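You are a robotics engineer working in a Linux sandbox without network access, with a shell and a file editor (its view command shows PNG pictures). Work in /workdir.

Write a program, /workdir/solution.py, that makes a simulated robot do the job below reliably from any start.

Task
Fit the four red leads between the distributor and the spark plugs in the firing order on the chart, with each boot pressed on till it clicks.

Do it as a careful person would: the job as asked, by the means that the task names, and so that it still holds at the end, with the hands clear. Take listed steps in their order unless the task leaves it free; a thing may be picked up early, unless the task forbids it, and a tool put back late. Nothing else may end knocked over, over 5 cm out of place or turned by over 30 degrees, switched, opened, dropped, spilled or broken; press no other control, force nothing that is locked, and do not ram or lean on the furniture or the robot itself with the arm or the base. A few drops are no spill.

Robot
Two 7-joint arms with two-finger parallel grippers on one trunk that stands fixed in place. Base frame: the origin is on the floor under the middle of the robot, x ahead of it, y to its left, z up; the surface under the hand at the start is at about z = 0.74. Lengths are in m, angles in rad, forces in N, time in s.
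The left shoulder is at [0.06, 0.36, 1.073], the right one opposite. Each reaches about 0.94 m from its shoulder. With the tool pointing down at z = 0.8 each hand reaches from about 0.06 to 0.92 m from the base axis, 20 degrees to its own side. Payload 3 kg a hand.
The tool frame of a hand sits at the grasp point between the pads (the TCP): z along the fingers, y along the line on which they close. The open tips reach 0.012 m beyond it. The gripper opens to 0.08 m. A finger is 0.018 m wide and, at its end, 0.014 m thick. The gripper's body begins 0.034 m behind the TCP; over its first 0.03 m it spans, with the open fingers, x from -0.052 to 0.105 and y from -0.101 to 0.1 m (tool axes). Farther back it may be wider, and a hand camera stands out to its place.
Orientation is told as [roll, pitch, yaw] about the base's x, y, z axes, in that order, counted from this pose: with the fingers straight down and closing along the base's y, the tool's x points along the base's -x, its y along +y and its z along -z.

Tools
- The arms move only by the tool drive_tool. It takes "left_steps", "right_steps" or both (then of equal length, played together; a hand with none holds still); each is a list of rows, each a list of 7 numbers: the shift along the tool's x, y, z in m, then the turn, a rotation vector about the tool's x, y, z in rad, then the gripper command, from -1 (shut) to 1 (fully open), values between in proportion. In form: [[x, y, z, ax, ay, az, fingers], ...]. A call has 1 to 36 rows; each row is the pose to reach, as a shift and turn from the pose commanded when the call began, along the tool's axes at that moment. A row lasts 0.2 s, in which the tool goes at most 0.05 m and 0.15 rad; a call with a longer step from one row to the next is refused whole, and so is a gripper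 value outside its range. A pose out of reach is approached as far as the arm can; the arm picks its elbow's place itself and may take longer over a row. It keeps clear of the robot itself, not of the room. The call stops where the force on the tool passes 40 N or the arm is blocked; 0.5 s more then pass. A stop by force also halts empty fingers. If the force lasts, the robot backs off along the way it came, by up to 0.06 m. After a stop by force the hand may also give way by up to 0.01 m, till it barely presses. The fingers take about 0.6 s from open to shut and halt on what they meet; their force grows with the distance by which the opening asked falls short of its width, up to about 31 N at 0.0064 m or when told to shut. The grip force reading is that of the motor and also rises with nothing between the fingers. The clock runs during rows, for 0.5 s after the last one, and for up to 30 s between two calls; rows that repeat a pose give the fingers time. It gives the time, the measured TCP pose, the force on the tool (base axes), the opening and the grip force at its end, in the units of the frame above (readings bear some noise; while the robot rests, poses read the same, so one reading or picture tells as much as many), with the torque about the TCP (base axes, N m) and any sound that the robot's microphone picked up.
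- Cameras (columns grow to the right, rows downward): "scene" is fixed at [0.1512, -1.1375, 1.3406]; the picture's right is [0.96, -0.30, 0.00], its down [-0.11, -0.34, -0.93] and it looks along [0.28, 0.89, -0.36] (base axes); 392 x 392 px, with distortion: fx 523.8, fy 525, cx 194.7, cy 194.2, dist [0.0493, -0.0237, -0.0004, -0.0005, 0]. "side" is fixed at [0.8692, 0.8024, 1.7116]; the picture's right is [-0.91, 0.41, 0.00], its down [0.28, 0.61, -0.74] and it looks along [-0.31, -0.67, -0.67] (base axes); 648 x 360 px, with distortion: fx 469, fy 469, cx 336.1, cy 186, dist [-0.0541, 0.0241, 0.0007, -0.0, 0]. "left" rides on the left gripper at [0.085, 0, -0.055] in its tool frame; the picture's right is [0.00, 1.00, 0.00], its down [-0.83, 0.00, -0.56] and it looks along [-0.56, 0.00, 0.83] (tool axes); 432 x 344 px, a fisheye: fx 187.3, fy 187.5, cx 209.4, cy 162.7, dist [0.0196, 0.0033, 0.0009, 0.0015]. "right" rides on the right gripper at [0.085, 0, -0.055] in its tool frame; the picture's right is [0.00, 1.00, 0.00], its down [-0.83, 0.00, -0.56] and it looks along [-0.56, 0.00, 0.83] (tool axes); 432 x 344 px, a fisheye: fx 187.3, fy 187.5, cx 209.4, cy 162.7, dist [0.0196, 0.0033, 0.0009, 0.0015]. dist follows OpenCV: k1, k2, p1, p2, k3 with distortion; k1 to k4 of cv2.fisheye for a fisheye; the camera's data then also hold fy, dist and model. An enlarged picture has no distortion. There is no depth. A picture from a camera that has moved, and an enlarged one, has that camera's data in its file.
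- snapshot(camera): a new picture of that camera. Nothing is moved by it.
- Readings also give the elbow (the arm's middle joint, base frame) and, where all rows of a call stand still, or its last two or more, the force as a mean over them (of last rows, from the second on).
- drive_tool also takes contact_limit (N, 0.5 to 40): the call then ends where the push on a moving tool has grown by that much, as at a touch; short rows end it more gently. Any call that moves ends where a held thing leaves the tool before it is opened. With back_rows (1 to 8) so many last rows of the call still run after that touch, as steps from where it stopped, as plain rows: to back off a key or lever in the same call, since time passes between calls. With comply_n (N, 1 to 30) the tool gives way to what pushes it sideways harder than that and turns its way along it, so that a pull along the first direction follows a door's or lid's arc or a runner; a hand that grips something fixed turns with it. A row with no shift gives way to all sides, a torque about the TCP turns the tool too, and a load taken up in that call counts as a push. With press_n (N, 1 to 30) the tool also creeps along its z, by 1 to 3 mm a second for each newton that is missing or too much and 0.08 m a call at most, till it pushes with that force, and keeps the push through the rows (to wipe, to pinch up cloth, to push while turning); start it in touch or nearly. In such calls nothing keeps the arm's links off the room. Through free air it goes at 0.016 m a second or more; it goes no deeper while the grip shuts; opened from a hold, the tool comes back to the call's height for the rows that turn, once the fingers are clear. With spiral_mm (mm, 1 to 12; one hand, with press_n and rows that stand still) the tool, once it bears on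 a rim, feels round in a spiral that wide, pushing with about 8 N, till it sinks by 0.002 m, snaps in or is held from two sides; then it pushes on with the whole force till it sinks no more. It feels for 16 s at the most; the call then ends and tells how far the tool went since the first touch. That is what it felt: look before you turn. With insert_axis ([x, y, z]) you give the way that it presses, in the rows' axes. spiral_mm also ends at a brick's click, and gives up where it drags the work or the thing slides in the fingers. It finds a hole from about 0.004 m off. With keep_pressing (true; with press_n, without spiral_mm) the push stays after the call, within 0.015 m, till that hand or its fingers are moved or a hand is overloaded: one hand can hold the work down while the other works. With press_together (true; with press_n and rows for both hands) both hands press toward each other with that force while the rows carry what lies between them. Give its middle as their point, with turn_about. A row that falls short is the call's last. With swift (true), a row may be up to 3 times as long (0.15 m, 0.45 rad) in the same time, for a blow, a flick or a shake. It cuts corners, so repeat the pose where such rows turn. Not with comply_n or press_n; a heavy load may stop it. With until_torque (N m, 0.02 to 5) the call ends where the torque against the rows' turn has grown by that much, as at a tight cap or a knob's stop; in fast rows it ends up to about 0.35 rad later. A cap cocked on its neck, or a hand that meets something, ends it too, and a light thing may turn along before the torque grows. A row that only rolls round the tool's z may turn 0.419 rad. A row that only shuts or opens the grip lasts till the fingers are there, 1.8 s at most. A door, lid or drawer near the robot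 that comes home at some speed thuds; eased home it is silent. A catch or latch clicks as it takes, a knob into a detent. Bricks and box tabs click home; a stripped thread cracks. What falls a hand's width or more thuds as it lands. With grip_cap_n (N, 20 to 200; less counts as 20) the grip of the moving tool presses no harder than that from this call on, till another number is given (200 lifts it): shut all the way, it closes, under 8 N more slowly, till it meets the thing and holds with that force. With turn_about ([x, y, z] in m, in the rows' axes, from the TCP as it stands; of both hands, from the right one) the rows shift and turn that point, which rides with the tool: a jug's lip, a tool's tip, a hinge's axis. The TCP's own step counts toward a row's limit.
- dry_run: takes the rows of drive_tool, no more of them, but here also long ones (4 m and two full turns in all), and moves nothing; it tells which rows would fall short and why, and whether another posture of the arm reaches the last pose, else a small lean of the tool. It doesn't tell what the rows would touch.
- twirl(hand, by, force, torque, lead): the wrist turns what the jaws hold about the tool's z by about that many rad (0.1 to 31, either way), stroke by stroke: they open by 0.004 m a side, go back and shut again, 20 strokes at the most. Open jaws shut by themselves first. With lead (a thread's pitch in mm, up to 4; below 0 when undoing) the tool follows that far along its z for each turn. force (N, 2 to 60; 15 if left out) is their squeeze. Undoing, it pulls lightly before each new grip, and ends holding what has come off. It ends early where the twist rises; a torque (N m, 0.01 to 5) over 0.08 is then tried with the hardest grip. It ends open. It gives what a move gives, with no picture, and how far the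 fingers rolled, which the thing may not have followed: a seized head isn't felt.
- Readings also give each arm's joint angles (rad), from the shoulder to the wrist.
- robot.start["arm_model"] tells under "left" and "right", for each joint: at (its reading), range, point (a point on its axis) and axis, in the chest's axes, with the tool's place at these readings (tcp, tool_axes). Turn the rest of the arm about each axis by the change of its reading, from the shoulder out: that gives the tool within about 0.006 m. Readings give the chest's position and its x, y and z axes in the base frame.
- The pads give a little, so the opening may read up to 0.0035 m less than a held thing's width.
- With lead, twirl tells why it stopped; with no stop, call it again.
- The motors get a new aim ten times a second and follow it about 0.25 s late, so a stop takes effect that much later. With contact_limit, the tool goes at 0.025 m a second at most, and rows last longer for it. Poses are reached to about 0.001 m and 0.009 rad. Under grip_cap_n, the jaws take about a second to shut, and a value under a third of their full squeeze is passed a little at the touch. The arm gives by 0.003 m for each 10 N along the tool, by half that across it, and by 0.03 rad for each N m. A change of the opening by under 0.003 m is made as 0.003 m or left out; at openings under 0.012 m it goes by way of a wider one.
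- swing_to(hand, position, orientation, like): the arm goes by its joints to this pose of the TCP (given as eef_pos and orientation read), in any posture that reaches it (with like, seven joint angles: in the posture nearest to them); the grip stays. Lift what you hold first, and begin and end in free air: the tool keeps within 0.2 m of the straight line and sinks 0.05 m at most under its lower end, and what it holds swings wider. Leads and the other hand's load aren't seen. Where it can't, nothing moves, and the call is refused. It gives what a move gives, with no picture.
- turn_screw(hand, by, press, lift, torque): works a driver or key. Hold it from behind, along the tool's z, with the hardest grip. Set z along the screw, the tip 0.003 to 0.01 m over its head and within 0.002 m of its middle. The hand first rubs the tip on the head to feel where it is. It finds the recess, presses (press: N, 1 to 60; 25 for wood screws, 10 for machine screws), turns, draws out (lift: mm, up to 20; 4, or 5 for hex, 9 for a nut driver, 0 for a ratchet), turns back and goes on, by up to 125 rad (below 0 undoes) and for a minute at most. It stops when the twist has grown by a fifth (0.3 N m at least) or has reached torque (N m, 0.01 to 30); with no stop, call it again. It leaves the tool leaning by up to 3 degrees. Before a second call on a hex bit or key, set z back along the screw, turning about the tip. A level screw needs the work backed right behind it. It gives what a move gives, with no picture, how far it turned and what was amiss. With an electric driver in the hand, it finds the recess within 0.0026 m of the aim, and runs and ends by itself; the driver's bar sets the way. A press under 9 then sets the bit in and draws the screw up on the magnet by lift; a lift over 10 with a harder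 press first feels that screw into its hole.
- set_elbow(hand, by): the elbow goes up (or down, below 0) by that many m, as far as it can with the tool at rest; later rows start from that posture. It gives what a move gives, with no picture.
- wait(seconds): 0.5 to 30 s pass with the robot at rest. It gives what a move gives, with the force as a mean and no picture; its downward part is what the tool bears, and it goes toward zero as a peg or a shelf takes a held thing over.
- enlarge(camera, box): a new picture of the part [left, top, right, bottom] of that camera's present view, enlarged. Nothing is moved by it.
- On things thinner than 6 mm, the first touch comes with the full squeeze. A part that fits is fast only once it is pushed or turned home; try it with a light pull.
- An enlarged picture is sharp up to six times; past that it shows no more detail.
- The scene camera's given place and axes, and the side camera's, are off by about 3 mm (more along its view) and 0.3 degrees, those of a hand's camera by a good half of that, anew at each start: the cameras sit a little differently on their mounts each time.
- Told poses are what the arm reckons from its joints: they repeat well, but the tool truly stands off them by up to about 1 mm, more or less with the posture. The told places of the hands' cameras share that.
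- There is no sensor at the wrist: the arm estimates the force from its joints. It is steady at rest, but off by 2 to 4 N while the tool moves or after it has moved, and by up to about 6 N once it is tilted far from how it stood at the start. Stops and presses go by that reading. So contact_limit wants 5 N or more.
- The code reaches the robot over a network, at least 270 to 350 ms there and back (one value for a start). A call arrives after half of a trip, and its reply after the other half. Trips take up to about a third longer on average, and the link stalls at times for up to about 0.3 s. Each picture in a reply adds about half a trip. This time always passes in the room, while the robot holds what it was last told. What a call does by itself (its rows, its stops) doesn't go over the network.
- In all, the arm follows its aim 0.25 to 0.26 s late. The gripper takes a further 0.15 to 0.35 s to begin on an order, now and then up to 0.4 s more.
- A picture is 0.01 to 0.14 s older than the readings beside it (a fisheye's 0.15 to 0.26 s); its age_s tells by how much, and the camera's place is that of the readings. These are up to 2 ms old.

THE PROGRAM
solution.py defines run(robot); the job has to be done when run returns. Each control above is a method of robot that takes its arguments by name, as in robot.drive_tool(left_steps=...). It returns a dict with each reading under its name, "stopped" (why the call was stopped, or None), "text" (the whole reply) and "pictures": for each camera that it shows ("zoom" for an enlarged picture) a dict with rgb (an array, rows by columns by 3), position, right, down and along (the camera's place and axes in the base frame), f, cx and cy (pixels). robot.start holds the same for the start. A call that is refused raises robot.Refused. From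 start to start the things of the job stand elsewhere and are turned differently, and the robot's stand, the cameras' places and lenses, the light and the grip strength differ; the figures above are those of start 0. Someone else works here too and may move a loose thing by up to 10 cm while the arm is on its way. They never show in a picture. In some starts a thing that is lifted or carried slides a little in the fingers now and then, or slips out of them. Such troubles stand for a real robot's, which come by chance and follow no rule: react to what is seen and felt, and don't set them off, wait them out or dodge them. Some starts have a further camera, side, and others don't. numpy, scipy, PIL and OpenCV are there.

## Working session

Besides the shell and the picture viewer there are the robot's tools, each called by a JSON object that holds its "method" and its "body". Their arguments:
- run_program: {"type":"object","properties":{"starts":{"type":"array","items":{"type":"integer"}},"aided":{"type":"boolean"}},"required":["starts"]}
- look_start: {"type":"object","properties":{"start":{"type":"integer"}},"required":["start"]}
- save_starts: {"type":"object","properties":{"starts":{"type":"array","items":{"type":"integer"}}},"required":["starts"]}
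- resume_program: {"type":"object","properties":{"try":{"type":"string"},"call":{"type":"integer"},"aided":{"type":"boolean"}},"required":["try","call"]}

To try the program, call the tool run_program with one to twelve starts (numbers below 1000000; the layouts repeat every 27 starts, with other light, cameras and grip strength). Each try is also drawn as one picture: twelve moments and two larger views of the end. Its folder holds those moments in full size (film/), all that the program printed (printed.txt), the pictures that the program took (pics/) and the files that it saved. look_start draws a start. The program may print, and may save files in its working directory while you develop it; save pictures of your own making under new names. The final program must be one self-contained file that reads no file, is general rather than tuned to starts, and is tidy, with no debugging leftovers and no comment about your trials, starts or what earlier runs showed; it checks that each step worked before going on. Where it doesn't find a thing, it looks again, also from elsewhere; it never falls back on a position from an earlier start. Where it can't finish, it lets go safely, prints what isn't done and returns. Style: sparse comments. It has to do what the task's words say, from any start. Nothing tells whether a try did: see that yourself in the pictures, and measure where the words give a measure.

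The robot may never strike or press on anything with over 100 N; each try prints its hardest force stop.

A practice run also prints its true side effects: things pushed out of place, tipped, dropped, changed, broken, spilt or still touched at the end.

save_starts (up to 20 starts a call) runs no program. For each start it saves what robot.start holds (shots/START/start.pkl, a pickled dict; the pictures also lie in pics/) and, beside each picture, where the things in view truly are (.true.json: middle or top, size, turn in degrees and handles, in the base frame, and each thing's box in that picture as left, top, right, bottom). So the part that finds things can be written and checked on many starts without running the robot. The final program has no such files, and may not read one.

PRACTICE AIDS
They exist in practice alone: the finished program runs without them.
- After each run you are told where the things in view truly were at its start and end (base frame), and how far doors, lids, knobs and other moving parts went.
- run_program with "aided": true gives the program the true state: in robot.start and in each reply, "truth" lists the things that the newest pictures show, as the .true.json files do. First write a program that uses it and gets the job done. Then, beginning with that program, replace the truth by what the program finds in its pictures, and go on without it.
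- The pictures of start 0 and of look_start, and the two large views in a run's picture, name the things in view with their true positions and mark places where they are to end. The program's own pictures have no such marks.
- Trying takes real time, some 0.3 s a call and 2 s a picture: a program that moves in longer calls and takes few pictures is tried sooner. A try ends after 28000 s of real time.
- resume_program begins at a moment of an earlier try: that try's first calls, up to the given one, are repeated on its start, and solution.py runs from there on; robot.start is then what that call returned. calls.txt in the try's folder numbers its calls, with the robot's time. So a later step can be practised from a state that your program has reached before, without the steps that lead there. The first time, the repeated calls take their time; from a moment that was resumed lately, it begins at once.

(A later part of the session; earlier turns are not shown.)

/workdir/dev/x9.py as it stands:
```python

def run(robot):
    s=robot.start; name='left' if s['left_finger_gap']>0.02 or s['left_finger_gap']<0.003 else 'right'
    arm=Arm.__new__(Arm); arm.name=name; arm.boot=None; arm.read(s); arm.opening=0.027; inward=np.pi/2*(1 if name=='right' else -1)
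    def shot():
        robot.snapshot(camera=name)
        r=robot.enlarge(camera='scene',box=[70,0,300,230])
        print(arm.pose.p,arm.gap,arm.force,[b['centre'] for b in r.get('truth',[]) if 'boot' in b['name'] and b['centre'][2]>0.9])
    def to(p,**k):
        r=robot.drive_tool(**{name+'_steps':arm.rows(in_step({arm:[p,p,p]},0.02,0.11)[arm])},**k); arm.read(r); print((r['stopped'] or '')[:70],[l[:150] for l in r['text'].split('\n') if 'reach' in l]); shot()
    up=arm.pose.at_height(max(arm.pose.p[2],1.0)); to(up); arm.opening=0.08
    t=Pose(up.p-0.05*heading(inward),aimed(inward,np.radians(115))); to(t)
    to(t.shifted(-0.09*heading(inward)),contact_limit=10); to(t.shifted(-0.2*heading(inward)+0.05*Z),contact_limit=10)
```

```bash
cd /workdir; wc -l src/*.py dev/x9.py dev/inject.py dev/hook.py; cat src/r_job.py
```

```text
  316 src/a_base.py
  128 src/b_head.py
  260 src/c_leads.py
  266 src/d_site.py
   90 src/e_stance.py
  144 src/m_rig.py
  473 src/r_job.py
   13 dev/x9.py
   30 dev/inject.py
   67 dev/hook.py
 1787 total
ATTEMPTS = 8
CATCH_GAP = 0.06
WATCH_PLACES = [(-0.11, 0.22), (-0.02, 0.15), (0.11, 0.19)]


class Job:
    def __init__(self, robot):
        self.rig = Rig(robot)
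        self.site = None
        self.attempt = 0
        self.trying = []

    @property
    def holders(self):
        return [arm for arm in self.rig.arms if arm.boot]

    def go(self, paths, **options):
        holders = self.holders
        arrived = self.rig.move(paths, **options)
        if holders != self.holders:
            raise Trouble("the lead slipped out of the fingers")
        if not arrived:
            raise Trouble("an arm did not get where it was sent")

    def watch_pose(self, arm, ahead, aside):
        return Pose(self.site.spot(ahead, arm.side * aside, CLEAR_Z), aimed(arm.inward, np.radians(100)))

    def park_pose(self, arm):
        return Pose(self.site.spot(-0.05, arm.side * 0.36, 1.22), aimed(arm.inward, np.radians(80)))

    def park(self, *arms):
        self.go({arm: [self.park_pose(arm)] for arm in arms})
        for arm in arms:
            self.rig.relax(arm)

    def survey_site(self):
        """Finds the engine and its chart, reads the chart and calibrates the cameras."""
        rig = self.rig
        for ahead, dip in ((0.38, 70), (0.32, 85), (0.46, 75), (0.28, 60)):
            rig.move({arm: [Pose(np.array([ahead, arm.side * 0.2, CARRY_Z]), aimed(0, np.radians(dip)))]
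                      for arm in rig.arms})
            wide = [rig.look(arm) for arm in rig.arms]
            rough = find_head(wide)
            if rough is None:
                continue
            head = standing(*rough)
            sheets = [rig.look(arm, head.out([0.26, 0, 0.12]), 0.26) for arm in rig.arms]
            chart = find_chart(wide, [rough[0] + 0.25, rough[1], 0], [0.15, 0.25, 0.4])
            wiring = chart is not None and read_chart(sheets, standing(*chart))
            if not wiring:
                continue
            groups = [[rig.look(arm, head.out(TIPS), 0.03)] for arm in rig.arms]
            for forth, aside, z, dip in ((-0.09, 0.2, CLEAR_Z, 100), (-0.03, 0.16, 1.0, 55)):
                rig.move({arm: [Pose(np.array([rough[0] + forth, rough[1] + arm.side * aside, z]),
                                     aimed(arm.inward, np.radians(dip)))] for arm in rig.arms})
                for arm, group in zip(rig.arms, groups):
                    group.append(rig.look(arm, head.out(TIPS[TIPS[:, 1] * arm.side > -0.03]), 0.02))
            self.rise()
            record("head", left=groups[0], right=groups[1], rough=rough) #D
            if found := fit_head(groups, rough):
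                rig.mounts = dict(zip(rig.arms, found[1]))
                note("head", found[0].p * 1000, found[1], wiring) #D
                return Site(found[0], standing(*chart), wiring)
        raise Trouble("the engine or its chart could not be made out")

    def rise(self):
        self.rig.move({arm: [arm.pose.at_height(max(arm.pose.p[2], CARRY_Z))] for arm in self.rig.arms}, step=0.025)

    def inspect(self):
        """Notes where the chart stands now, and which terminals show their brass again."""
        rig, site = self.rig, self.site
        self.park(*rig.arms)
        self.go({arm: [self.watch_pose(arm, *WATCH_PLACES[0])] for arm in rig.arms})
        wide = [rig.look(arm) for arm in rig.arms]
        before = [*site.chart.p[:2], np.arctan2(site.chart.R[1, 0], site.chart.R[0, 0])]
        chart = find_chart(wide, before, [0.1, 0.1, 0.2])
        note("chart", None if chart is None else chart - before) #D
        if chart is not None and norm((chart - before)[:2]) > 0.02:
            site.chart = standing(*chart)
        if site.seated:
            views = [rig.look(arm, site.tips, 0.03) for arm in rig.arms]
            record("bare", views=views, site=site) #D
            misses = np.array([brass_misses(view, site.tips - BRASS_DROP * Z) for view in views])
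            site.seated -= set(np.flatnonzero(misses.max(0) < 0.003).tolist())

    def find_leads(self):
        """The loose boots, each with its cable; later attempts look from elsewhere and more widely."""
        rig, site = self.rig, self.site
        shift, margin = [(0, 0.21), (0.03, 0.26), (-0.03, 0.32)][self.attempt % 3]
        places = {arm: [self.watch_pose(arm, ahead + shift, aside + shift) for ahead, aside in WATCH_PLACES]
                  for arm in rig.arms}
        views = {arm: [] for arm in rig.arms}
        for number in range(len(WATCH_PLACES)):
            self.go({arm: [places[arm][number]] for arm in rig.arms})
            for arm in rig.arms:
                views[arm].append(rig.look(arm, site.spot(-0.01, arm.side * 0.19, BENCH), margin))
        record("leads", views=sum(views.values(), []), site=site) #D
        return loose_leads(site, list(views.values()))

    def showing(self, holder, held, spent=0.0, plan=None, share=0.0):
        """How this hand shows its lead to the other, both turned by that share toward their stances."""
        site, catcher = self.site, self.rig.other(holder)
        if not plan:
            return showing(held, spent, site.head.p, heading(holder.inward), holder.inward, catcher.inward)
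        mine, other = (site.tips[plan[arm].terminal] for arm in (holder, catcher))
        return showing(held, spent, (mine + other) / 2, unit(across(other - mine, Z)),
                       *(arm.inward + share * (plan[arm].yaw - arm.inward) for arm in (holder, catcher)))

    def lifting(self, arm, pose, held, spent):
        """The way of a hand that has taken a lead at this pose: up, and on to where it shows it."""
        shown = self.showing(arm, held, spent).holder
        high = within_reach(pose.at_height(SHOW_Z - 0.08), arm.shoulder)
        return [pose.at_height(CLEAR_Z), high, Pose(np.append(high.p[:2], shown.p[2]), shown.R), shown]

    def choose_pick(self, leads, plan):
        """The best grasp on a loose lead, with the arm for it and that arm's whole way."""
        site, hard, soft = self.site, self.site.hard(), self.site.soft()

        def with_arm(grasp):
            pose, over = grasp.pose, grasp.pose.at_height(CLEAR_Z)
            for arm in self.rig.arms:
                firm = wrist_room(pose, arm.shoulder, hard)
                if firm > 0.005 and norm(within_reach(over, arm.shoulder).p - over.p) < 0.01:
                    way = [over, pose, *self.lifting(arm, pose, grasp.held, grasp.spent)]
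                    cost = (3 * tightness(min(firm, wrist_room(pose, arm.shoulder, site.borders)), 0.03)
                            + tightness(wrist_room(pose, arm.shoulder, soft), 0.03)
                            + 0.4 * angle_between(pose.R[:, 1], way[-1].R[:, 1]) ** 2
                            + 0.8 * abs(plan[self.rig.other(arm)].yaw + arm.inward)
                            + 4 * max(0, -arm.side * pose.p[1] - 0.1))
                    yield Pick(grasp.cost + cost, grasp, arm, way)

        refused = {arm: [] for arm in self.rig.arms}
        for pick in cheapest(pick_options(site, leads), with_arm):
            over, pose, *onward = pick.way
            if all(norm(other.p - pose.p) > 0.02 or other.turn_to(pose) > 0.25 for other in refused[pick.arm]):
                if not self.rig.shortfall({pick.arm: [over, pose.shifted(-0.01 * Z), *onward]}):
                    return pick
                refused[pick.arm].append(pose)
        raise Trouble("no loose lead was found that a hand can take")

    def look_closely(self, arm, grasp):
        """Brings the hand over the grasp, and corrects that by two close views."""
        pose, boot, views = grasp.pose, grasp.lead.boot, []
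        stretch = grasp.lead.cable[round(grasp.spent / 0.01) + np.arange(-1, 2)]
        for path in ([pose.at_height(CLEAR_Z), pose.shifted(0.13 * Z)], [pose.shifted(0.04 * Z)]):
            self.go({arm: path})
            views.append(self.rig.look(arm, stretch[1] if grasp.spent else boot.middle, 0.055))
        record("close", views=views, boot=boot, stretch=stretch, spent=grasp.spent) #D
        if grasp.spent:
            shift, match = cable_shift(views, stretch)
        else:
            free = 0.1 if abs(boot.middle[2] - BENCH - BOOT_RADIUS) < 0.001 else 1
            found, match = fit_boot(views, boot, [0.003, 0.003, 0.004 * free, 0.06, 0.06, 0.08 * free])
            shift = found.middle - boot.middle
        note("close", match, shift) #D
        if match < 0.5:
            raise Trouble("the lead is no longer where it was seen")
        return pose.shifted(shift)

    def pick(self, plan):
        """Takes a lead off the bench and holds it up."""
        rig = self.rig
        leads = self.find_leads()
        self.park(*rig.arms)
        _, grasp, arm, way = self.choose_pick(leads, plan)
        note("pick", len(leads), arm.name, grasp.cost, grasp.lead.score, grasp.spent, np.degrees(np.arcsin(grasp.held.axis[2])), grasp.gap, grasp.pose.p, "err", boot_error(grasp.lead.boot)) #D
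        arm.opening, arm.way_out, self.trying = grasp.gap, way[:1], [grasp.pose]
        pose = self.look_closely(arm, grasp)
        rig.move({arm: [pose.shifted(0.025 * Z), pose]}, contact_limit=8)
        if norm(arm.pose.p - pose.p) > 0.005:
            raise Trouble("the fingers met something on the way down")
        self.shut(arm, grasp.held, grasp.spent)
        self.go({arm: way[2:4]}, step=0.025, slack=0.04)
        arm.way_out, self.trying = [], []
        self.go({arm: way[4:]}, step=0.025, slack=0.04)

    def shut(self, arm, held, spent=0.0):
        opening, width = arm.opening, 2 * (CABLE_RADIUS if spent else BOOT_RADIUS)
        self.rig.set_opening(arm, 0)
        note("shut", arm.name, arm.gap) #D
        if not width - 0.0035 < arm.gap < width + 0.002:
            self.rig.set_opening(arm, opening)
            raise Trouble("the fingers did not close on the lead")
        arm.boot, arm.spent = held, spent

    def let_go(self, arm, opening):
        arm.boot = None
        self.rig.set_opening(arm, opening)

    def measure_grip(self, arm):
        """Sees how the boot sits in the hand; True if it can be pressed on like that."""
        view = self.rig.look(arm, arm.pose.out(arm.boot.at(0.026)), 0.04).seen_from(arm.pose)
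        record("grip", views=[view], boot=arm.boot, pose=arm.pose) #D
        # One view tells the slant poorly, so it is taken as unchanged unless it clearly isn't.
        boot, match = fit_boot([view], arm.boot, [0.004, 0.001, 0.004, 0.02, 0.02, 0.02])
        turned, turned_match = fit_boot([view], arm.boot, [0.007, 0.001, 0.007, 0.15, 0.02, 0.15])
        if turned_match > match + 0.2:
            boot, match = turned, turned_match
        note("grip", arm.name, match, "fault", grip_fault(boot), "err", boot_error(boot.out_of(arm.pose), arm.pose)) #D
        if match > 0.55:
            arm.boot = Boot(boot.neck * [1, 0, 1], unit(boot.axis * [1, 0, 1]))
        return match > 0.55 and grip_fault(arm.boot) < 1 and arm.gap > 0.0145

    def catch(self, holder, shown):
        """The holder lets the lead hang toward the other hand, which takes the free boot."""
        rig, catcher = self.rig, self.rig.other(holder)
        catcher.opening = CATCH_GAP
        self.go({holder: [shown.holder]}, step=0.025)
        views, expected = [], shown.boot.middle
        for eye in shown.eyes + [eye.shifted(-0.03 * Z).backed(0.04) for eye in shown.eyes[::-1]]:
            self.go({catcher: [eye]})
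            look = rig.look if views else rig.look_when_still
            views.append(look(catcher, expected, 0.07 + 0.025 * len(views)))
            found = find_boots(views, lambda points: norm(points - expected) < 0.04 * (len(views) + 1), 10) if views[1:] else []
            if found := [(score - 3 * norm(boot.middle - expected), boot) for score, boot in found if boot.middle[2] > 1.02]:
                break
        else:
            record("hang", views=views, expected=expected) #D
            raise Trouble("the free end of the lead was not found")
        record("hang", views=views, expected=expected) #D
        boot = max(found, key=lambda pair: pair[0])[1]
        note("hang", len(views), len(found), "off", boot.middle - expected, np.degrees(angle_between(boot.axis, -Z)), "err", boot_error(boot)) #D
        for ease in (0, 0.15, 0.3, 0.5, 1):
            forward = heading(shown.yaw + ease * (catcher.inward - shown.yaw))
            pose = grasp_on(boot.at(HOLD), boot.axis, forward, SLANT)
            if not rig.shortfall({catcher: [pose.backed(0.1), pose.backed(-0.01)]}):
                break
        if ease: note("ease", ease) #D
        catcher.way_out = [pose.backed(0.09)]
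        self.go({catcher: [pose.backed(0.09), pose.backed(0.05)]})
        views.append(rig.look(catcher, boot.middle, 0.05))
        record("near", views=views[-1:], boot=boot) #D
        boot, match = fit_boot(views[-1:], *search_boot(views, boot, [0.006] * 3 + [0.1] * 3)[:1], [0.002] * 3 + [0.04] * 3)
        note("near", match, "err", boot_error(boot)) #D
        if match < 0.5:
            raise Trouble("the free end of the lead is no longer where it was seen")
        pose = grasp_on(boot.at(HOLD), boot.axis, forward, SLANT)
        self.go({catcher: [pose.backed(0.035), pose]}, step=0.02)
        self.shut(catcher, GOOD_GRIP)
        catcher.way_out = []

    def hand_over(self, keeper):
        """With both ends held up side by side, the other hand lets go of its end."""
        giver = self.rig.other(keeper)
        self.go({arm: [self.showing(arm, arm.boot).holder.shifted(0.65 * arm.spent * heading(arm.inward))]
                 for arm in self.rig.arms}, step=0.025)
        self.let_go(giver, CATCH_GAP)
        self.go({giver: [giver.pose.backed(0.05)]})
        self.park(giver)

    def way_to(self, stance, held=GOOD_GRIP):
        return approach(held, self.site.seat(stance.terminal), stance.yaw)

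    def shortfall(self, ways):
        """The arms that could not take these ways to their seats in turn."""
        first, second = ways
        one, two = ([*way, overdone(way.home)] for way in ways.values())
        one += [one[1], one[0], self.park_pose(first)]
        return self.rig.shortfall({first: one, second: two[:1] + two[1:2] * (len(one) - 2) + two[1:]})

    def grip_both(self, giver, plan):
        """Leaves a boot well held in each hand, with the cable untwisted for the planned stances."""
        rig, keeper = self.rig, self.rig.other(giver)
        self.park(keeper)
        self.catch(giver, self.showing(giver, giver.boot, giver.spent))
        self.hand_over(keeper)
        for share in (1, 0.7, 0.4, 0):
            shown = self.showing(keeper, keeper.boot, 0, plan, share)
            ways = {keeper: [shown.holder], giver: [Pose(giver.pose.p, shown.eyes[0].R), *shown.eyes, shown.catcher]}
            if not rig.shortfall(ways):
                break
        note("share", share) #D
        self.go({arm: way[:1] for arm, way in ways.items()}, step=0.025)
        # With its elbow on top, an arm that points ahead would run out of wrist travel.
        for arm in rig.arms:
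            if np.cos(plan[arm].yaw) > 0.5:
                rig.set_elbow(arm, [-0.12, -0.25, -0.05][self.attempt % 3])
        self.catch(keeper, shown)

    def push_home(self, arm, home):
        """Feels the boot onto the tip below it and pushes in small steps; True once it clicks."""
        rig = self.rig
        self.go({arm: [home.shifted((SEAT_DEPTH + 0.002) * Z)]}, step=0.005)
        reply = rig.send({arm: [arm.pose] * 3}, press_n=12, spiral_mm=4, insert_axis=(-Z @ arm.pose.R).tolist())
        note("spiral", arm.pose.p - home.p, arm.force, (reply["stopped"] or "")[29:70]) #D
        if arm.pose.p[2] - home.p[2] > 0.016 or norm(across(arm.pose.p - home.p, Z)) > 0.007:
            return False
        forces = [] #D
        for _ in range(20):
            height = arm.pose.p[2] - home.p[2]
            if "snap" in reply["text"] or height < -0.005 or not arm.boot:
                break
            step = 0.003 if height > 0.006 and arm.force[2] < 12 else 0.0012
            reply = rig.send({arm: [arm.pose.shifted(-step * Z)] * 2})
            forces.append(f"{1000 * (arm.pose.p[2] - home.p[2]):.1f}:{arm.force[2]:.0f}") #D
            if reply["stopped"]:
                break
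        note("push", "snap" in reply["text"], *forces) #D
        return "snap" in reply["text"]

    def workable(self, arm, planned):
        """The stance nearest to the planned one that the arm can press from in its present posture."""
        hard = self.site.hard()
        others = [stance for stance in stances(self.site, arm, planned.terminal, arm.boot)
                  if 0 < abs(stance.yaw - planned.yaw) < 0.7 and stance.cost < planned.cost + 2]
        for stance in [planned, *sorted(others, key=lambda stance: abs(stance.yaw - planned.yaw))]:
            way = self.way_to(stance, arm.boot)
            if (room(swept([arm.pose, way.behind]), RELEASE_GAP, hard) > 0
                    and not self.rig.shortfall({arm: [*way[1:], overdone(way.home)]})):
                if stance is not planned:
                    note("restance", np.degrees(planned.yaw), np.degrees(stance.yaw)) #D
                    self.go({arm: [way.behind]}, step=0.02)
                return stance
        note("restance none") #D
        return planned

    def press_on(self, arm, stance):
        """From behind its terminal, presses the boot on till it clicks, lets go and leaves."""
        rig, site = self.rig, self.site
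        for offset in (0, 0.002, -0.002):
            good, way = self.measure_grip(arm), self.way_to(stance, arm.boot)
            if not good or room(way[2:], RELEASE_GAP, site.hard()) < -0.002:
                raise Trouble("the boot has shifted in the fingers")
            arm.way_out, self.trying = [way.behind], [way.home]
            self.go({arm: [way.ready]}, step=0.02)
            if self.measure_grip(arm) and norm(arm.pose.out(arm.boot.mouth) - site.tips[stance.terminal]) < 0.022:
                way = self.way_to(stance, arm.boot)
                arm.way_out = [way.ready, way.behind]
                self.go({arm: [way.ready]})
                if self.push_home(arm, way.home.shifted(offset * heading(stance.yaw))):
                    break
            self.go({arm: arm.way_out}, step=0.008)
        else:
            raise Trouble("the boot did not click")
        site.seated.add(stance.terminal)
        rig.send({arm: [arm.pose.shifted(0.0002 * max(arm.force[2] - 4, 0) * Z)] * 2})
        self.let_go(arm, RELEASE_GAP)
        arm.way_out, self.trying = [way.behind, way.top], []
        self.go({arm: [arm.pose.backed(0.03), way.behind]}, step=0.015)
        self.go({arm: [way.top, self.park_pose(arm)]})
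        arm.way_out = []

    def pull_off(self, arm, stance):
        """Takes a boot off its terminal again, to fit its lead anew."""
        rig, way = self.rig, self.way_to(stance)
        self.park(arm)
        arm.opening, arm.way_out, self.trying = RELEASE_GAP, [way.behind, way.top], [way.home]
        self.go({arm: [way.top, way.behind]})
        arm.way_out.insert(0, way.home.backed(0.03))
        self.go({arm: [way.home.backed(0.03), way.home]}, contact_limit=10)
        self.shut(arm, GOOD_GRIP)
        for _ in range(12):
            if rig.send({arm: [arm.pose.shifted(0.0015 * Z)] * 2})["stopped"] or arm.gap < 0.0145:
                break
            note("pull", arm.pose.p - way.home.p, arm.force) #D
            if arm.pose.p[2] > way.home.p[2] + 0.006 and arm.force[2] > -10:
                self.site.seated.discard(stance.terminal)
                arm.way_out, self.trying = [way.ready, way.behind], []
                return self.back_out()
        self.let_go(arm, RELEASE_GAP)
        raise Trouble("a boot would not come off again")

    def slip_free(self, arm):
        """Opens as wide as there is room for and backs off the cable, which may still run between the fingers."""
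        path, hard = swept([arm.pose, arm.pose.backed(0.1)]), self.site.hard()
        self.let_go(arm, next((gap for gap in (0.08, 0.06, 0.04) if room(path, gap, hard) > 0.002), RELEASE_GAP))
        self.rig.move({arm: path[-1:]}, contact_limit=8)

    def back_out(self):
        """Each hand leaves the way it came; empty ones park."""
        def go_to(pose):
            if pose.p[2] > CLEAR_Z > arm.pose.p[2]:
                self.rig.move({arm: [arm.pose.at_height(CLEAR_Z)]}, step=0.02)
            self.rig.move({arm: [pose]}, step=0.02)

        for arm in self.rig.arms:
            slipped = not arm.boot and not arm.opening
            if slipped:
                self.let_go(arm, RELEASE_GAP)
            while arm.way_out:
                go_to(arm.way_out.pop(0))
            if slipped:
                self.slip_free(arm)
            if not arm.boot:
                go_to(self.park_pose(arm))

    def fit_lead(self, pair):
        rig, site = self.rig, self.site
        ends = zip(rig.arms, sorted(pair, key=lambda terminal: -site.tips[terminal, 1]))
        ends = dict(sorted(ends, key=lambda end: -end[1]))
        site.cables.pop(pair, None)
        if not self.holders:
            self.park(*rig.arms)
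        plan = plan_stances(site, dict.fromkeys(ends, GOOD_GRIP), ends, self.shortfall)
        note("plan", *[f"{a.name[0]}{s.terminal}@{np.degrees(s.yaw):.0f}:{s.cost:.1f}" for a, s in plan.items()]) #D
        for arm in ends:
            if ends[arm] in site.seated:
                self.pull_off(arm, plan[arm])
        if self.holders:
            self.rise()
        else:
            self.pick(plan)
        if len(self.holders) == 2:
            self.hand_over(min(rig.arms, key=lambda arm: grip_fault(arm.boot) + (arm.gap < 0.0145)))
        if not self.holders:
            raise Trouble("the lead slipped out of the fingers")
        self.grip_both(self.holders[0], plan)
        if not all([self.measure_grip(arm) for arm in ends]):
            raise Trouble("a boot sits badly in the fingers")
        plan = plan_stances(site, {arm: arm.boot for arm in ends}, ends, self.shortfall)
        note("plan", *[f"{a.name[0]}{s.terminal}@{np.degrees(s.yaw):.0f}:{s.cost:.1f}" for a, s in plan.items()]) #D
        ways = {arm: self.way_to(plan[arm], arm.boot) for arm in ends}
        self.trying = [way.home for way in ways.values()]
        self.go({arm: [way.top, way.behind] for arm, way in ways.items()}, step=0.025)
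        for arm in ends:
            self.press_on(arm, self.workable(arm, plan[arm]))
        site.cables[pair] = arch(*(site.seat(terminal).neck for terminal in pair))

    def put_down(self):
        """Lays a lead that can't be fitted on the bench in front of the engine."""
        rig, site = self.rig, self.site
        for arm in self.holders[1:]:
            self.let_go(arm, CATCH_GAP)
        for arm in self.holders:
            if all((tower in site.seated) == (plug in site.seated) for tower, plug in site.wiring):
                self.rise()
                self.back_out()
                low = Pose(site.spot(-0.11, arm.side * 0.17, BENCH + 0.025), aimed(arm.inward, np.radians(90)))
                high = low.shifted(0.24 * Z + 0.13 * heading(arm.inward))
                rig.move({arm: [high.at_height(SHOW_Z), high, low.shifted(0.08 * Z)]}, step=0.02)
                rig.move({arm: [low]}, contact_limit=8)
            self.let_go(arm, 0.03)
        self.back_out()

    def unfitted(self):
        """The pairs of terminals still to join: rear towers before front ones, inner plugs before outer."""
        return sorted((pair for pair in self.site.wiring if not self.site.seated.issuperset(pair)),
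                      key=lambda pair: (-TIPS[pair[0], 0], abs(TIPS[pair[1], 1])))

    def run(self):
        self.site = site = self.survey_site()
        attempts = dict.fromkeys(site.wiring, 0)
        pair = None
        for _ in range(5 * ATTEMPTS):
            try:
                if not self.holders:
                    self.inspect()
                    pair = next((pair for pair in self.unfitted() if attempts[pair] < ATTEMPTS), None)
                    if pair is None:
                        break
                self.attempt = attempts[pair]
                attempts[pair] += 1
                self.fit_lead(pair)
            except Trouble as trouble:
                print("Trying again:", trouble)
                note("TROUBLE", trouble) #D
                site.failures += self.trying
                self.trying = []
                self.back_out()
                if self.holders and attempts[pair] == ATTEMPTS:
                    self.put_down()
        self.put_down()
        for tower, plug in self.unfitted():
            print(f"Not done: the lead for plug {plug - 3} is not fitted.")


def run(robot):
    try:
        Job(robot).run()
    except Trouble as trouble:
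        print("Not done:", trouble)
```

```bash
cd /workdir; cat src/m_rig.py src/a_base.py
```

```text
UPRIGHT_TOOL = np.diag([-1.0, 1.0, -1.0])


class Arm:
    """One arm's last readings and what its hand holds."""

    def __init__(self, start, name, side):
        self.name, self.side = name, side
        self.inward = -side * np.pi / 2
        self.shoulder = np.add(start["chest position"], start["arm_model"][name]["point"][0])
        self.rest_posture = None
        self.opening = 0.08
        self.boot, self.spent = None, 0.0
        self.way_out = []
        self.read(start)

    def read(self, reply):
        tilt = Rotation.from_euler("xyz", reply[f"{self.name}_orientation"]).as_matrix()
        self.pose = Pose(np.array(reply[f"{self.name}_eef_pos"]), tilt @ UPRIGHT_TOOL)
        self.joints = np.array(reply[f"{self.name}_joint angles"])
        self.gap = reply[f"{self.name}_finger_gap"]
        self.force = np.array(reply[f"{self.name}_force"])
        if self.gap < 0.003:
            self.boot = None

    def rows(self, track):
        fingers = float(np.clip(self.opening / 0.04 - 1, -1, 1))
        return [[*self.pose.into(pose.p).tolist(),
                 *Rotation.from_matrix(self.pose.R.T @ pose.R).as_rotvec().tolist(), fingers] for pose in track]


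def in_step(paths, step, spin):
    """The arms' paths cut into equally many short steps."""
    tracks = {arm: [arm.pose] for arm in paths}
    for leg in range(max(map(len, paths.values()))):
        ends = {arm: (tracks[arm][-1], path[min(leg, len(path) - 1)]) for arm, path in paths.items()}
        count = int(np.ceil(max(max(norm(b.p - a.p) / step, a.turn_to(b) / spin, 0.1) for a, b in ends.values())))
        for arm, (a, b) in ends.items():
            tracks[arm] += [a.toward(b, k / count) for k in range(1, count + 1)]
    return {arm: track[1:] for arm, track in tracks.items()}


class Rig:
    """The robot's controls, in base-frame poses."""

    def __init__(self, robot):
        self.robot = robot
        self.arms = self.left, self.right = Arm(robot.start, "left", 1), Arm(robot.start, "right", -1)
        pictures = {arm: robot.start["pictures"][arm.name] for arm in self.arms}
        self.gains = {arm: white_balance(picture) for arm, picture in pictures.items()}
        self.lenses = {arm: View(picture).seen_from(arm.pose) for arm, picture in pictures.items()}
        self.mounts = dict.fromkeys(self.arms, np.zeros(6))

    def read(self, reply):
        for arm in self.arms:
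            arm.read(reply)
        return reply

    def other(self, arm):
        return self.left if arm is self.right else self.right

    def send(self, tracks, **options):
        steps = {f"{arm.name}_steps": arm.rows(track) for arm, track in tracks.items()}
        try:
            return self.read(self.robot.drive_tool(**steps, **options))
        except self.robot.Refused as refusal:
            raise Trouble(f"a move was refused: {refusal}") from None

    def move(self, paths, step=0.04, slack=0.008, **options):
        """Straight lines through each arm's poses; True if all arrived."""
        tracks = {arm: track + track[-1:] for arm, track in in_step(paths, step, 0.11).items()}
        for first in range(0, max(map(len, tracks.values())), 24):
            part = {arm: track[first:first + 24] for arm, track in tracks.items()}
            if self.send(part, **options)["stopped"]:
                return False
            if any(norm(arm.pose.p - track[-1].p) > slack or arm.pose.turn_to(track[-1]) > 4.5 * slack
                   for arm, track in part.items()):
                return False
        return True

    def shortfall(self, paths):
        """The arms that could not follow these paths from their present posture."""
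        for step in (0.03, 0.06, 0.12, 0.25, 1):
            tracks = in_step(paths, step, 3 * step)
            if max(map(len, tracks.values())) <= 36:
                break
        try:
            text = self.robot.dry_run(**{f"{arm.name}_steps": arm.rows(track) for arm, track in tracks.items()})["text"]
        except self.robot.Refused:
            note("dry refused") #D
            return set(paths)
        if "short" in text: note("dry", __import__("re").sub(r"would fall short: row [\d, ]*|\(1 is at the shoulder\)", "", text)[:150].replace("\n", " | ")) #D
        return {arm for arm in paths if f"{arm.name} hand would fall short" in text}

    def set_opening(self, arm, opening):
        arm.opening = opening
        self.send({arm: [arm.pose] * 3})

    def set_elbow(self, arm, by):
        with suppress(self.robot.Refused):
            self.read(self.robot.set_elbow(hand=arm.name, by=by))

    def relax(self, arm):
        """Gives a parked arm the posture that it had when it first parked."""
        if arm.rest_posture is None:
            arm.rest_posture = arm.joints
        if norm(arm.joints - arm.rest_posture) > 0.4:
            with suppress(self.robot.Refused):
                self.read(self.robot.swing_to(
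                    hand=arm.name, position=arm.pose.p.tolist(), like=arm.rest_posture.tolist(),
                    orientation=Rotation.from_matrix(arm.pose.R @ UPRIGHT_TOOL).as_euler("xyz").tolist()))
            note("relaxed", arm.name, norm(arm.joints - arm.rest_posture)) #D

    def look(self, arm, points=None, margin=0.0):
        """A new picture from this hand, enlarged to take in the points with that margin in metres."""
        if points is None:
            picture, within = self.robot.snapshot(camera=arm.name)["pictures"][arm.name], np.inf
        else:
            lens, points = self.lenses[arm], arm.pose.into(np.reshape(points, (-1, 3)))
            pixels = lens.project(points)
            low, high = pixels.min(0), pixels.max(0)
            half = min((high - low).max() / 2 + margin * lens.scale(points.mean(0)), lens.size.min() / 2 - 1)
            centre = np.clip((low + high) / 2, half, lens.size - half)
            box = np.round([*(centre - half), *(centre + half)]).astype(int).tolist()
            picture = self.robot.enlarge(camera=arm.name, box=box)["pictures"]["zoom"]
            within = norm(points - lens.position).max() - 0.025
        view = View(picture, self.gains[arm]).corrected(self.mounts[arm])
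        for hand in self.arms:
            view.hide_hand(hand.pose, hand.gap, within)
        return view

    def look_when_still(self, arm, point, margin):
        """As look, once the cable in view has stopped swinging."""
        view = self.look(arm, point, margin)
        for seconds in (0.5, *range(3, 13)):
            self.read(self.robot.wait(seconds=seconds))
            before, view = view, self.look(arm, point, margin)
            moved = (np.abs(view.red - before.red) > 0.6).sum() / view.scale(point) ** 2
            note("still", seconds, moved * 1e6) #D
            if moved < 0.00012:
                break
        return view


"""Fits four ignition leads between the distributor and the spark plugs.

Each lead is lifted from the bench by one end. The hands then catch its hanging
boots in turn till both hold one well, and press them on one after the other.
"""
from collections import namedtuple
from contextlib import suppress
from copy import copy
from functools import cached_property
from heapq import heappop, heappush
from itertools import product

import cv2
import numpy as np
from scipy.ndimage import gaussian_filter1d, map_coordinates, maximum_filter
from scipy.optimize import least_squares, linear_sum_assignment
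from scipy.spatial import cKDTree
from scipy.spatial.transform import Rotation

X, Y, Z = np.eye(3)
BENCH = 0.74
CLEAR_Z = 1.10
ARM_LENGTH = 0.71

# Shapes of the parts; heights count from the bench.
HEAD_HALF = np.array([0.05, 0.18])
HEAD_TOP = 0.048
TOWERS = [(-0.022, 0.022), (-0.022, -0.022), (0.022, 0.022), (0.022, -0.022)]
PLUGS = [(0.0, 0.150), (0.0, 0.085), (0.0, -0.085), (0.0, -0.150)]
TIPS = np.array([(*xy, 0.152) for xy in TOWERS] + [(*xy, 0.090) for xy in PLUGS])
BRASS_DROP = 0.0022
SEAT_DEPTH = 0.020
BOOT_RADIUS, BOOT_LENGTH = 0.009, 0.048
CABLE_RADIUS, CABLE_LENGTH = 0.0035, 0.30


class Trouble(Exception):
    """A step did not work out."""


def norm(v):
    return np.linalg.norm(v, axis=-1)


def unit(v):
    v = np.asarray(v, float)
    return v / (norm(v)[..., None] + 1e-12)


def turn(axis, angle):
    return Rotation.from_rotvec(np.asarray(axis, float) * angle).as_matrix()


def heading(yaw):
    return np.array([np.cos(yaw), np.sin(yaw), 0.0])


def across(v, axis):
    return v - axis * np.sum(v * axis, axis=-1, keepdims=True)


def angle_between(a, b):
    return np.arccos(np.clip(np.sum(unit(a) * unit(b), axis=-1), -1, 1))


def ramp(value, low, high):
    return np.clip((value - low) / (high - low), 0, 1)


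def grid(*axes):
    return np.stack(np.meshgrid(*axes, indexing="ij"), -1)


def line(a, b, step):
    return np.linspace(a, b, int(np.ceil(norm(np.subtract(b, a)) / step)) + 1)


class Pose(namedtuple("Pose", "p R")):
    def out(self, points):
        return np.asarray(points) @ self.R.T + self.p

    def into(self, points):
        return (np.asarray(points) - self.p) @ self.R

    def shifted(self, by):
        return Pose(self.p + by, self.R)

    def at_height(self, z):
        return self.shifted((z - self.p[2]) * Z)

    def backed(self, by):
        return self.shifted(-by * self.R[:, 2])

    def toward(self, other, share):
        spin = Rotation.from_matrix(self.R.T @ other.R).as_rotvec()
        return Pose(self.p + share * (other.p - self.p), self.R @ turn(spin, share))

    def turn_to(self, other):
        return Rotation.from_matrix(self.R.T @ other.R).magnitude()


def standing(x, y, yaw):
    return Pose(np.array([x, y, BENCH]), turn(Z, yaw))


def grip_frame(axis, forward, slant):
    """Tool axes for a boot whose mouth points along axis, with the camera on the mouth's side."""
    forward = unit(across(forward, axis))
    z = np.sin(slant) * axis + np.cos(slant) * forward
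    x = np.cos(slant) * axis - np.sin(slant) * forward
    return np.column_stack([x, np.cross(z, x), z])


def aimed(yaw, dip):
    """Tool axes with the fingers pointing along yaw and dipping by that angle."""
    return grip_frame(-Z, heading(yaw), dip)


def hand_boxes(gap):
    """The hand as boxes in tool axes: fingers first, then body, camera and wrist."""
    half = gap / 2
    fingers = [((-0.009, half, -0.012), (0.009, half + 0.014, 0.012)),
               ((-0.010, half + 0.004, -0.019), (0.010, half + 0.020, -0.012)),
               ((-0.010, half + 0.010, -0.035), (0.010, half + 0.026, -0.019))]
    mirrored = [((a[0], -b[1], a[2]), (b[0], -a[1], b[2])) for a, b in fingers]
    return np.array(fingers + mirrored + [
        ((-0.020, -0.102, -0.060), (0.020, 0.102, -0.035)),
        ((-0.030, -0.102, -0.110), (0.030, 0.102, -0.060)),
        ((-0.053, -0.017, -0.081), (-0.020, 0.017, -0.046)),
        ((0.078, -0.014, -0.082), (0.110, 0.014, -0.048)),
        ((0.030, -0.007, -0.101), (0.080, 0.007, -0.068)),
        ((-0.045, -0.055, -0.200), (0.045, 0.055, -0.110)),
        ((-0.055, -0.060, -0.360), (0.055, 0.060, -0.200))])


class Boot(namedtuple("Boot", "neck axis")):
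    """neck: where the cable enters; axis: from there toward the mouth."""

    def at(self, along):
        return self.neck + np.multiply.outer(along, self.axis)

    @property
    def mouth(self):
        return self.at(BOOT_LENGTH)

    @property
    def middle(self):
        return self.at(BOOT_LENGTH / 2)

    def out_of(self, pose):
        return Boot(pose.out(self.neck), pose.R @ self.axis)

    def into(self, pose):
        return Boot(pose.into(self.neck), self.axis @ pose.R)


class View:
    """A picture with its camera's geometry and colour maps."""

    def __init__(self, picture, gains=1.0):
        self.rgb = (picture["rgb"] * gains).astype(np.float32)
        self.size = np.array(self.rgb.shape[1::-1])
        self.position = np.array(picture["position"], float)
        self.axes = np.array([picture["right"], picture["down"], picture["along"]], float)
        self.focal = np.array([picture["f"], picture.get("fy", picture["f"])], float)
        self.centre = np.array([picture["cx"], picture["cy"]], float)
        self.model, self.dist = picture.get("model"), picture.get("dist")
        self.hidden = np.zeros(self.rgb.shape[:2], np.uint8)
        if self.model == "fisheye":
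            pixels = grid(*map(np.arange, self.size)).transpose(1, 0, 2)
            self.hidden[norm(pixels - self.centre) > 1.1 * self.focal[0]] = 1

    def hide_hand(self, pose, gap, within):
        """Leaves out the pixels covered by those parts of this hand that lie within that range."""
        for low, high in hand_boxes(gap) + [[-0.002], [0.002]]:
            cuts = line(low, high, 0.04)[:, 1]
            for span in zip(cuts, cuts[1:]):
                corners = pose.out(grid([low[0], high[0]], span, [low[2], high[2]]).reshape(-1, 3))
                sights = corners - self.position
                if (sights @ self.axes[2]).min() > 0.02 and norm(sights).min() < within:
                    pixels = np.clip(self.project(corners), -5000, 5000).astype(np.int32)
                    cv2.fillConvexPoly(self.hidden, cv2.convexHull(pixels), 1)

    def corrected(self, error):
        """The same view, with the camera shifted and turned in its own axes."""
        view = copy(self)
        view.position, view.axes = self.position + error[:3] @ self.axes, turn(error[3:], 1) @ self.axes
        return view

    def seen_from(self, pose):
        """The same view, placed in that pose's axes."""
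        view = copy(self)
        view.position, view.axes = pose.into(self.position), self.axes @ pose.R
        return view

    def project(self, points):
        x, y, z = np.moveaxis((np.asarray(points) - self.position) @ self.axes.T, -1, 0)
        if self.model == "fisheye":
            r = np.hypot(x, y) + 1e-12
            t = np.arctan2(r, z)
            scale = t * np.polyval([*self.dist[::-1], 1], t * t) / r
        else:
            scale = 1 / np.maximum(z, 1e-6)
            if self.model:
                r2 = np.minimum((x * x + y * y) * scale ** 2, 1)
                scale = scale * (1 + r2 * (self.dist[0] + r2 * self.dist[1]))
        return np.stack([x * scale, y * scale], -1) * self.focal + self.centre

    def ray(self, pixel):
        flat = (pixel - self.centre) / self.focal
        if self.model == "fisheye":
            angle = spread = norm(flat) + 1e-9
            for _ in range(4):
                angle = spread / np.polyval([*self.dist[::-1], 1], angle ** 2)
            flat = flat * np.tan(angle) / spread
        return unit(np.append(flat, 1) @ self.axes)

    def scale(self, point):
        return self.focal[0] / norm(point - self.position)

    def sample(self, image, points):
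        """The map's values at these points, NaN where the view doesn't show them."""
        pixels = np.moveaxis(self.project(points), -1, 0)[::-1]
        hidden = map_coordinates(self.hidden, pixels, order=0, cval=1)
        return np.where(hidden, np.nan, map_coordinates(image, pixels, order=1))

    @cached_property
    def smooth(self):
        return cv2.GaussianBlur(self.rgb, (0, 0), 0.7).transpose(2, 0, 1)

    @cached_property
    def grey(self):
        return self.smooth.mean(0)

    @cached_property
    def light(self):
        return np.log(self.grey + 12)

    @cached_property
    def red(self):
        r, g, b = self.smooth
        return ramp((r - np.maximum(g, b)) / (r + 15), 0.15, 0.45)

    @cached_property
    def red_ridge(self):
        return cv2.GaussianBlur(self.red, (0, 0), self.focal[0] / 200)

    @cached_property
    def off_red(self):
        """Pixels from the nearest red."""
        return cv2.distanceTransform((self.red < 0.6).astype(np.uint8), cv2.DIST_L2, 3)

    @cached_property
    def black(self):
        level = np.median(self.light[self.hidden == 0])
        tint = np.ptp(self.smooth, axis=0) / (self.smooth.max(0) + 25)
        return ramp(max(level, 4.4) - self.light, 0.05, 0.35) * ramp(tint, 0.3, 0.15)

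    @cached_property
    def blue(self):
        r, g, b = self.smooth
        return ramp((b - (r + g) / 2) / (b + 15), 0.04, 0.14)

    @cached_property
    def brass_spots(self):
        r, g, b = self.smooth
        brass = (np.minimum(r, 2 * g - 0.5 * r) - b) / (r + 25) > 0.3
        brass = cv2.morphologyEx(brass.astype(np.uint8), cv2.MORPH_CLOSE, np.ones((3, 3), np.uint8))
        _, labels, stats, _ = cv2.connectedComponentsWithStats(brass)
        spots = [(-1e4, -1e4)]
        for label in np.flatnonzero((stats[:, 4] > 4) & (stats[:, 4] < 5000)):
            hull = cv2.moments(cv2.convexHull(cv2.findNonZero((labels == label).astype(np.uint8))))
            if hull["m00"] > 0:
                spots.append((hull["m10"] / hull["m00"], hull["m01"] / hull["m00"]))
        return cKDTree(spots)


def white_balance(picture):
    """Channel gains that take a camera's colour cast off the green bench."""
    view = View(picture)
    spots = grid(np.arange(0.3, 0.8, 0.01), np.arange(-0.45, 0.3, 0.01), [BENCH]).reshape(-1, 3)
    colours = np.array([view.sample(channel, spots) for channel in view.smooth]).T
    colours = colours[colours.min(1) > 25]
    if len(colours) < 200:
        return np.ones(3)
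    chroma = colours / colours[:, 1:2]
    greyness = chroma.sum(1)
    green = np.median(chroma[greyness < np.median(greyness)], axis=0)
    return np.clip(np.array([0.90, 1.0, 0.87]) / green, 0.75, 1.3)


def mean_over(views, colour, points, unseen=0.0):
    """A colour map at these points, averaged over the views that show them."""
    values = np.array([view.sample(getattr(view, colour), points) for view in views])
    count = np.isfinite(values).sum(0)
    return np.where(count > 0, np.nansum(values, 0) / np.maximum(count, 1), unseen)


def search_pose(score, centre, spans, rounds):
    """Narrowing grid search over x, y and yaw; score takes many poses at once."""
    centre, spans = np.array(centre, float), np.array(spans, float)
    steps = grid(*[np.linspace(-1, 1, 7)] * 3).reshape(-1, 3)
    for _ in range(rounds):
        poses = centre + steps * spans
        scores = score(poses)
        centre, spans = poses[scores.argmax()], spans * 0.45
    return centre, scores.max()


def place(poses, points):
    x, y, yaw = poses.T[:, :, None]
    px, py, pz = np.asarray(points).T
    c, s = np.cos(yaw), np.sin(yaw)
    return np.stack([x + c * px - s * py, y + s * px + c * py, BENCH + pz + 0 * x], -1)
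```

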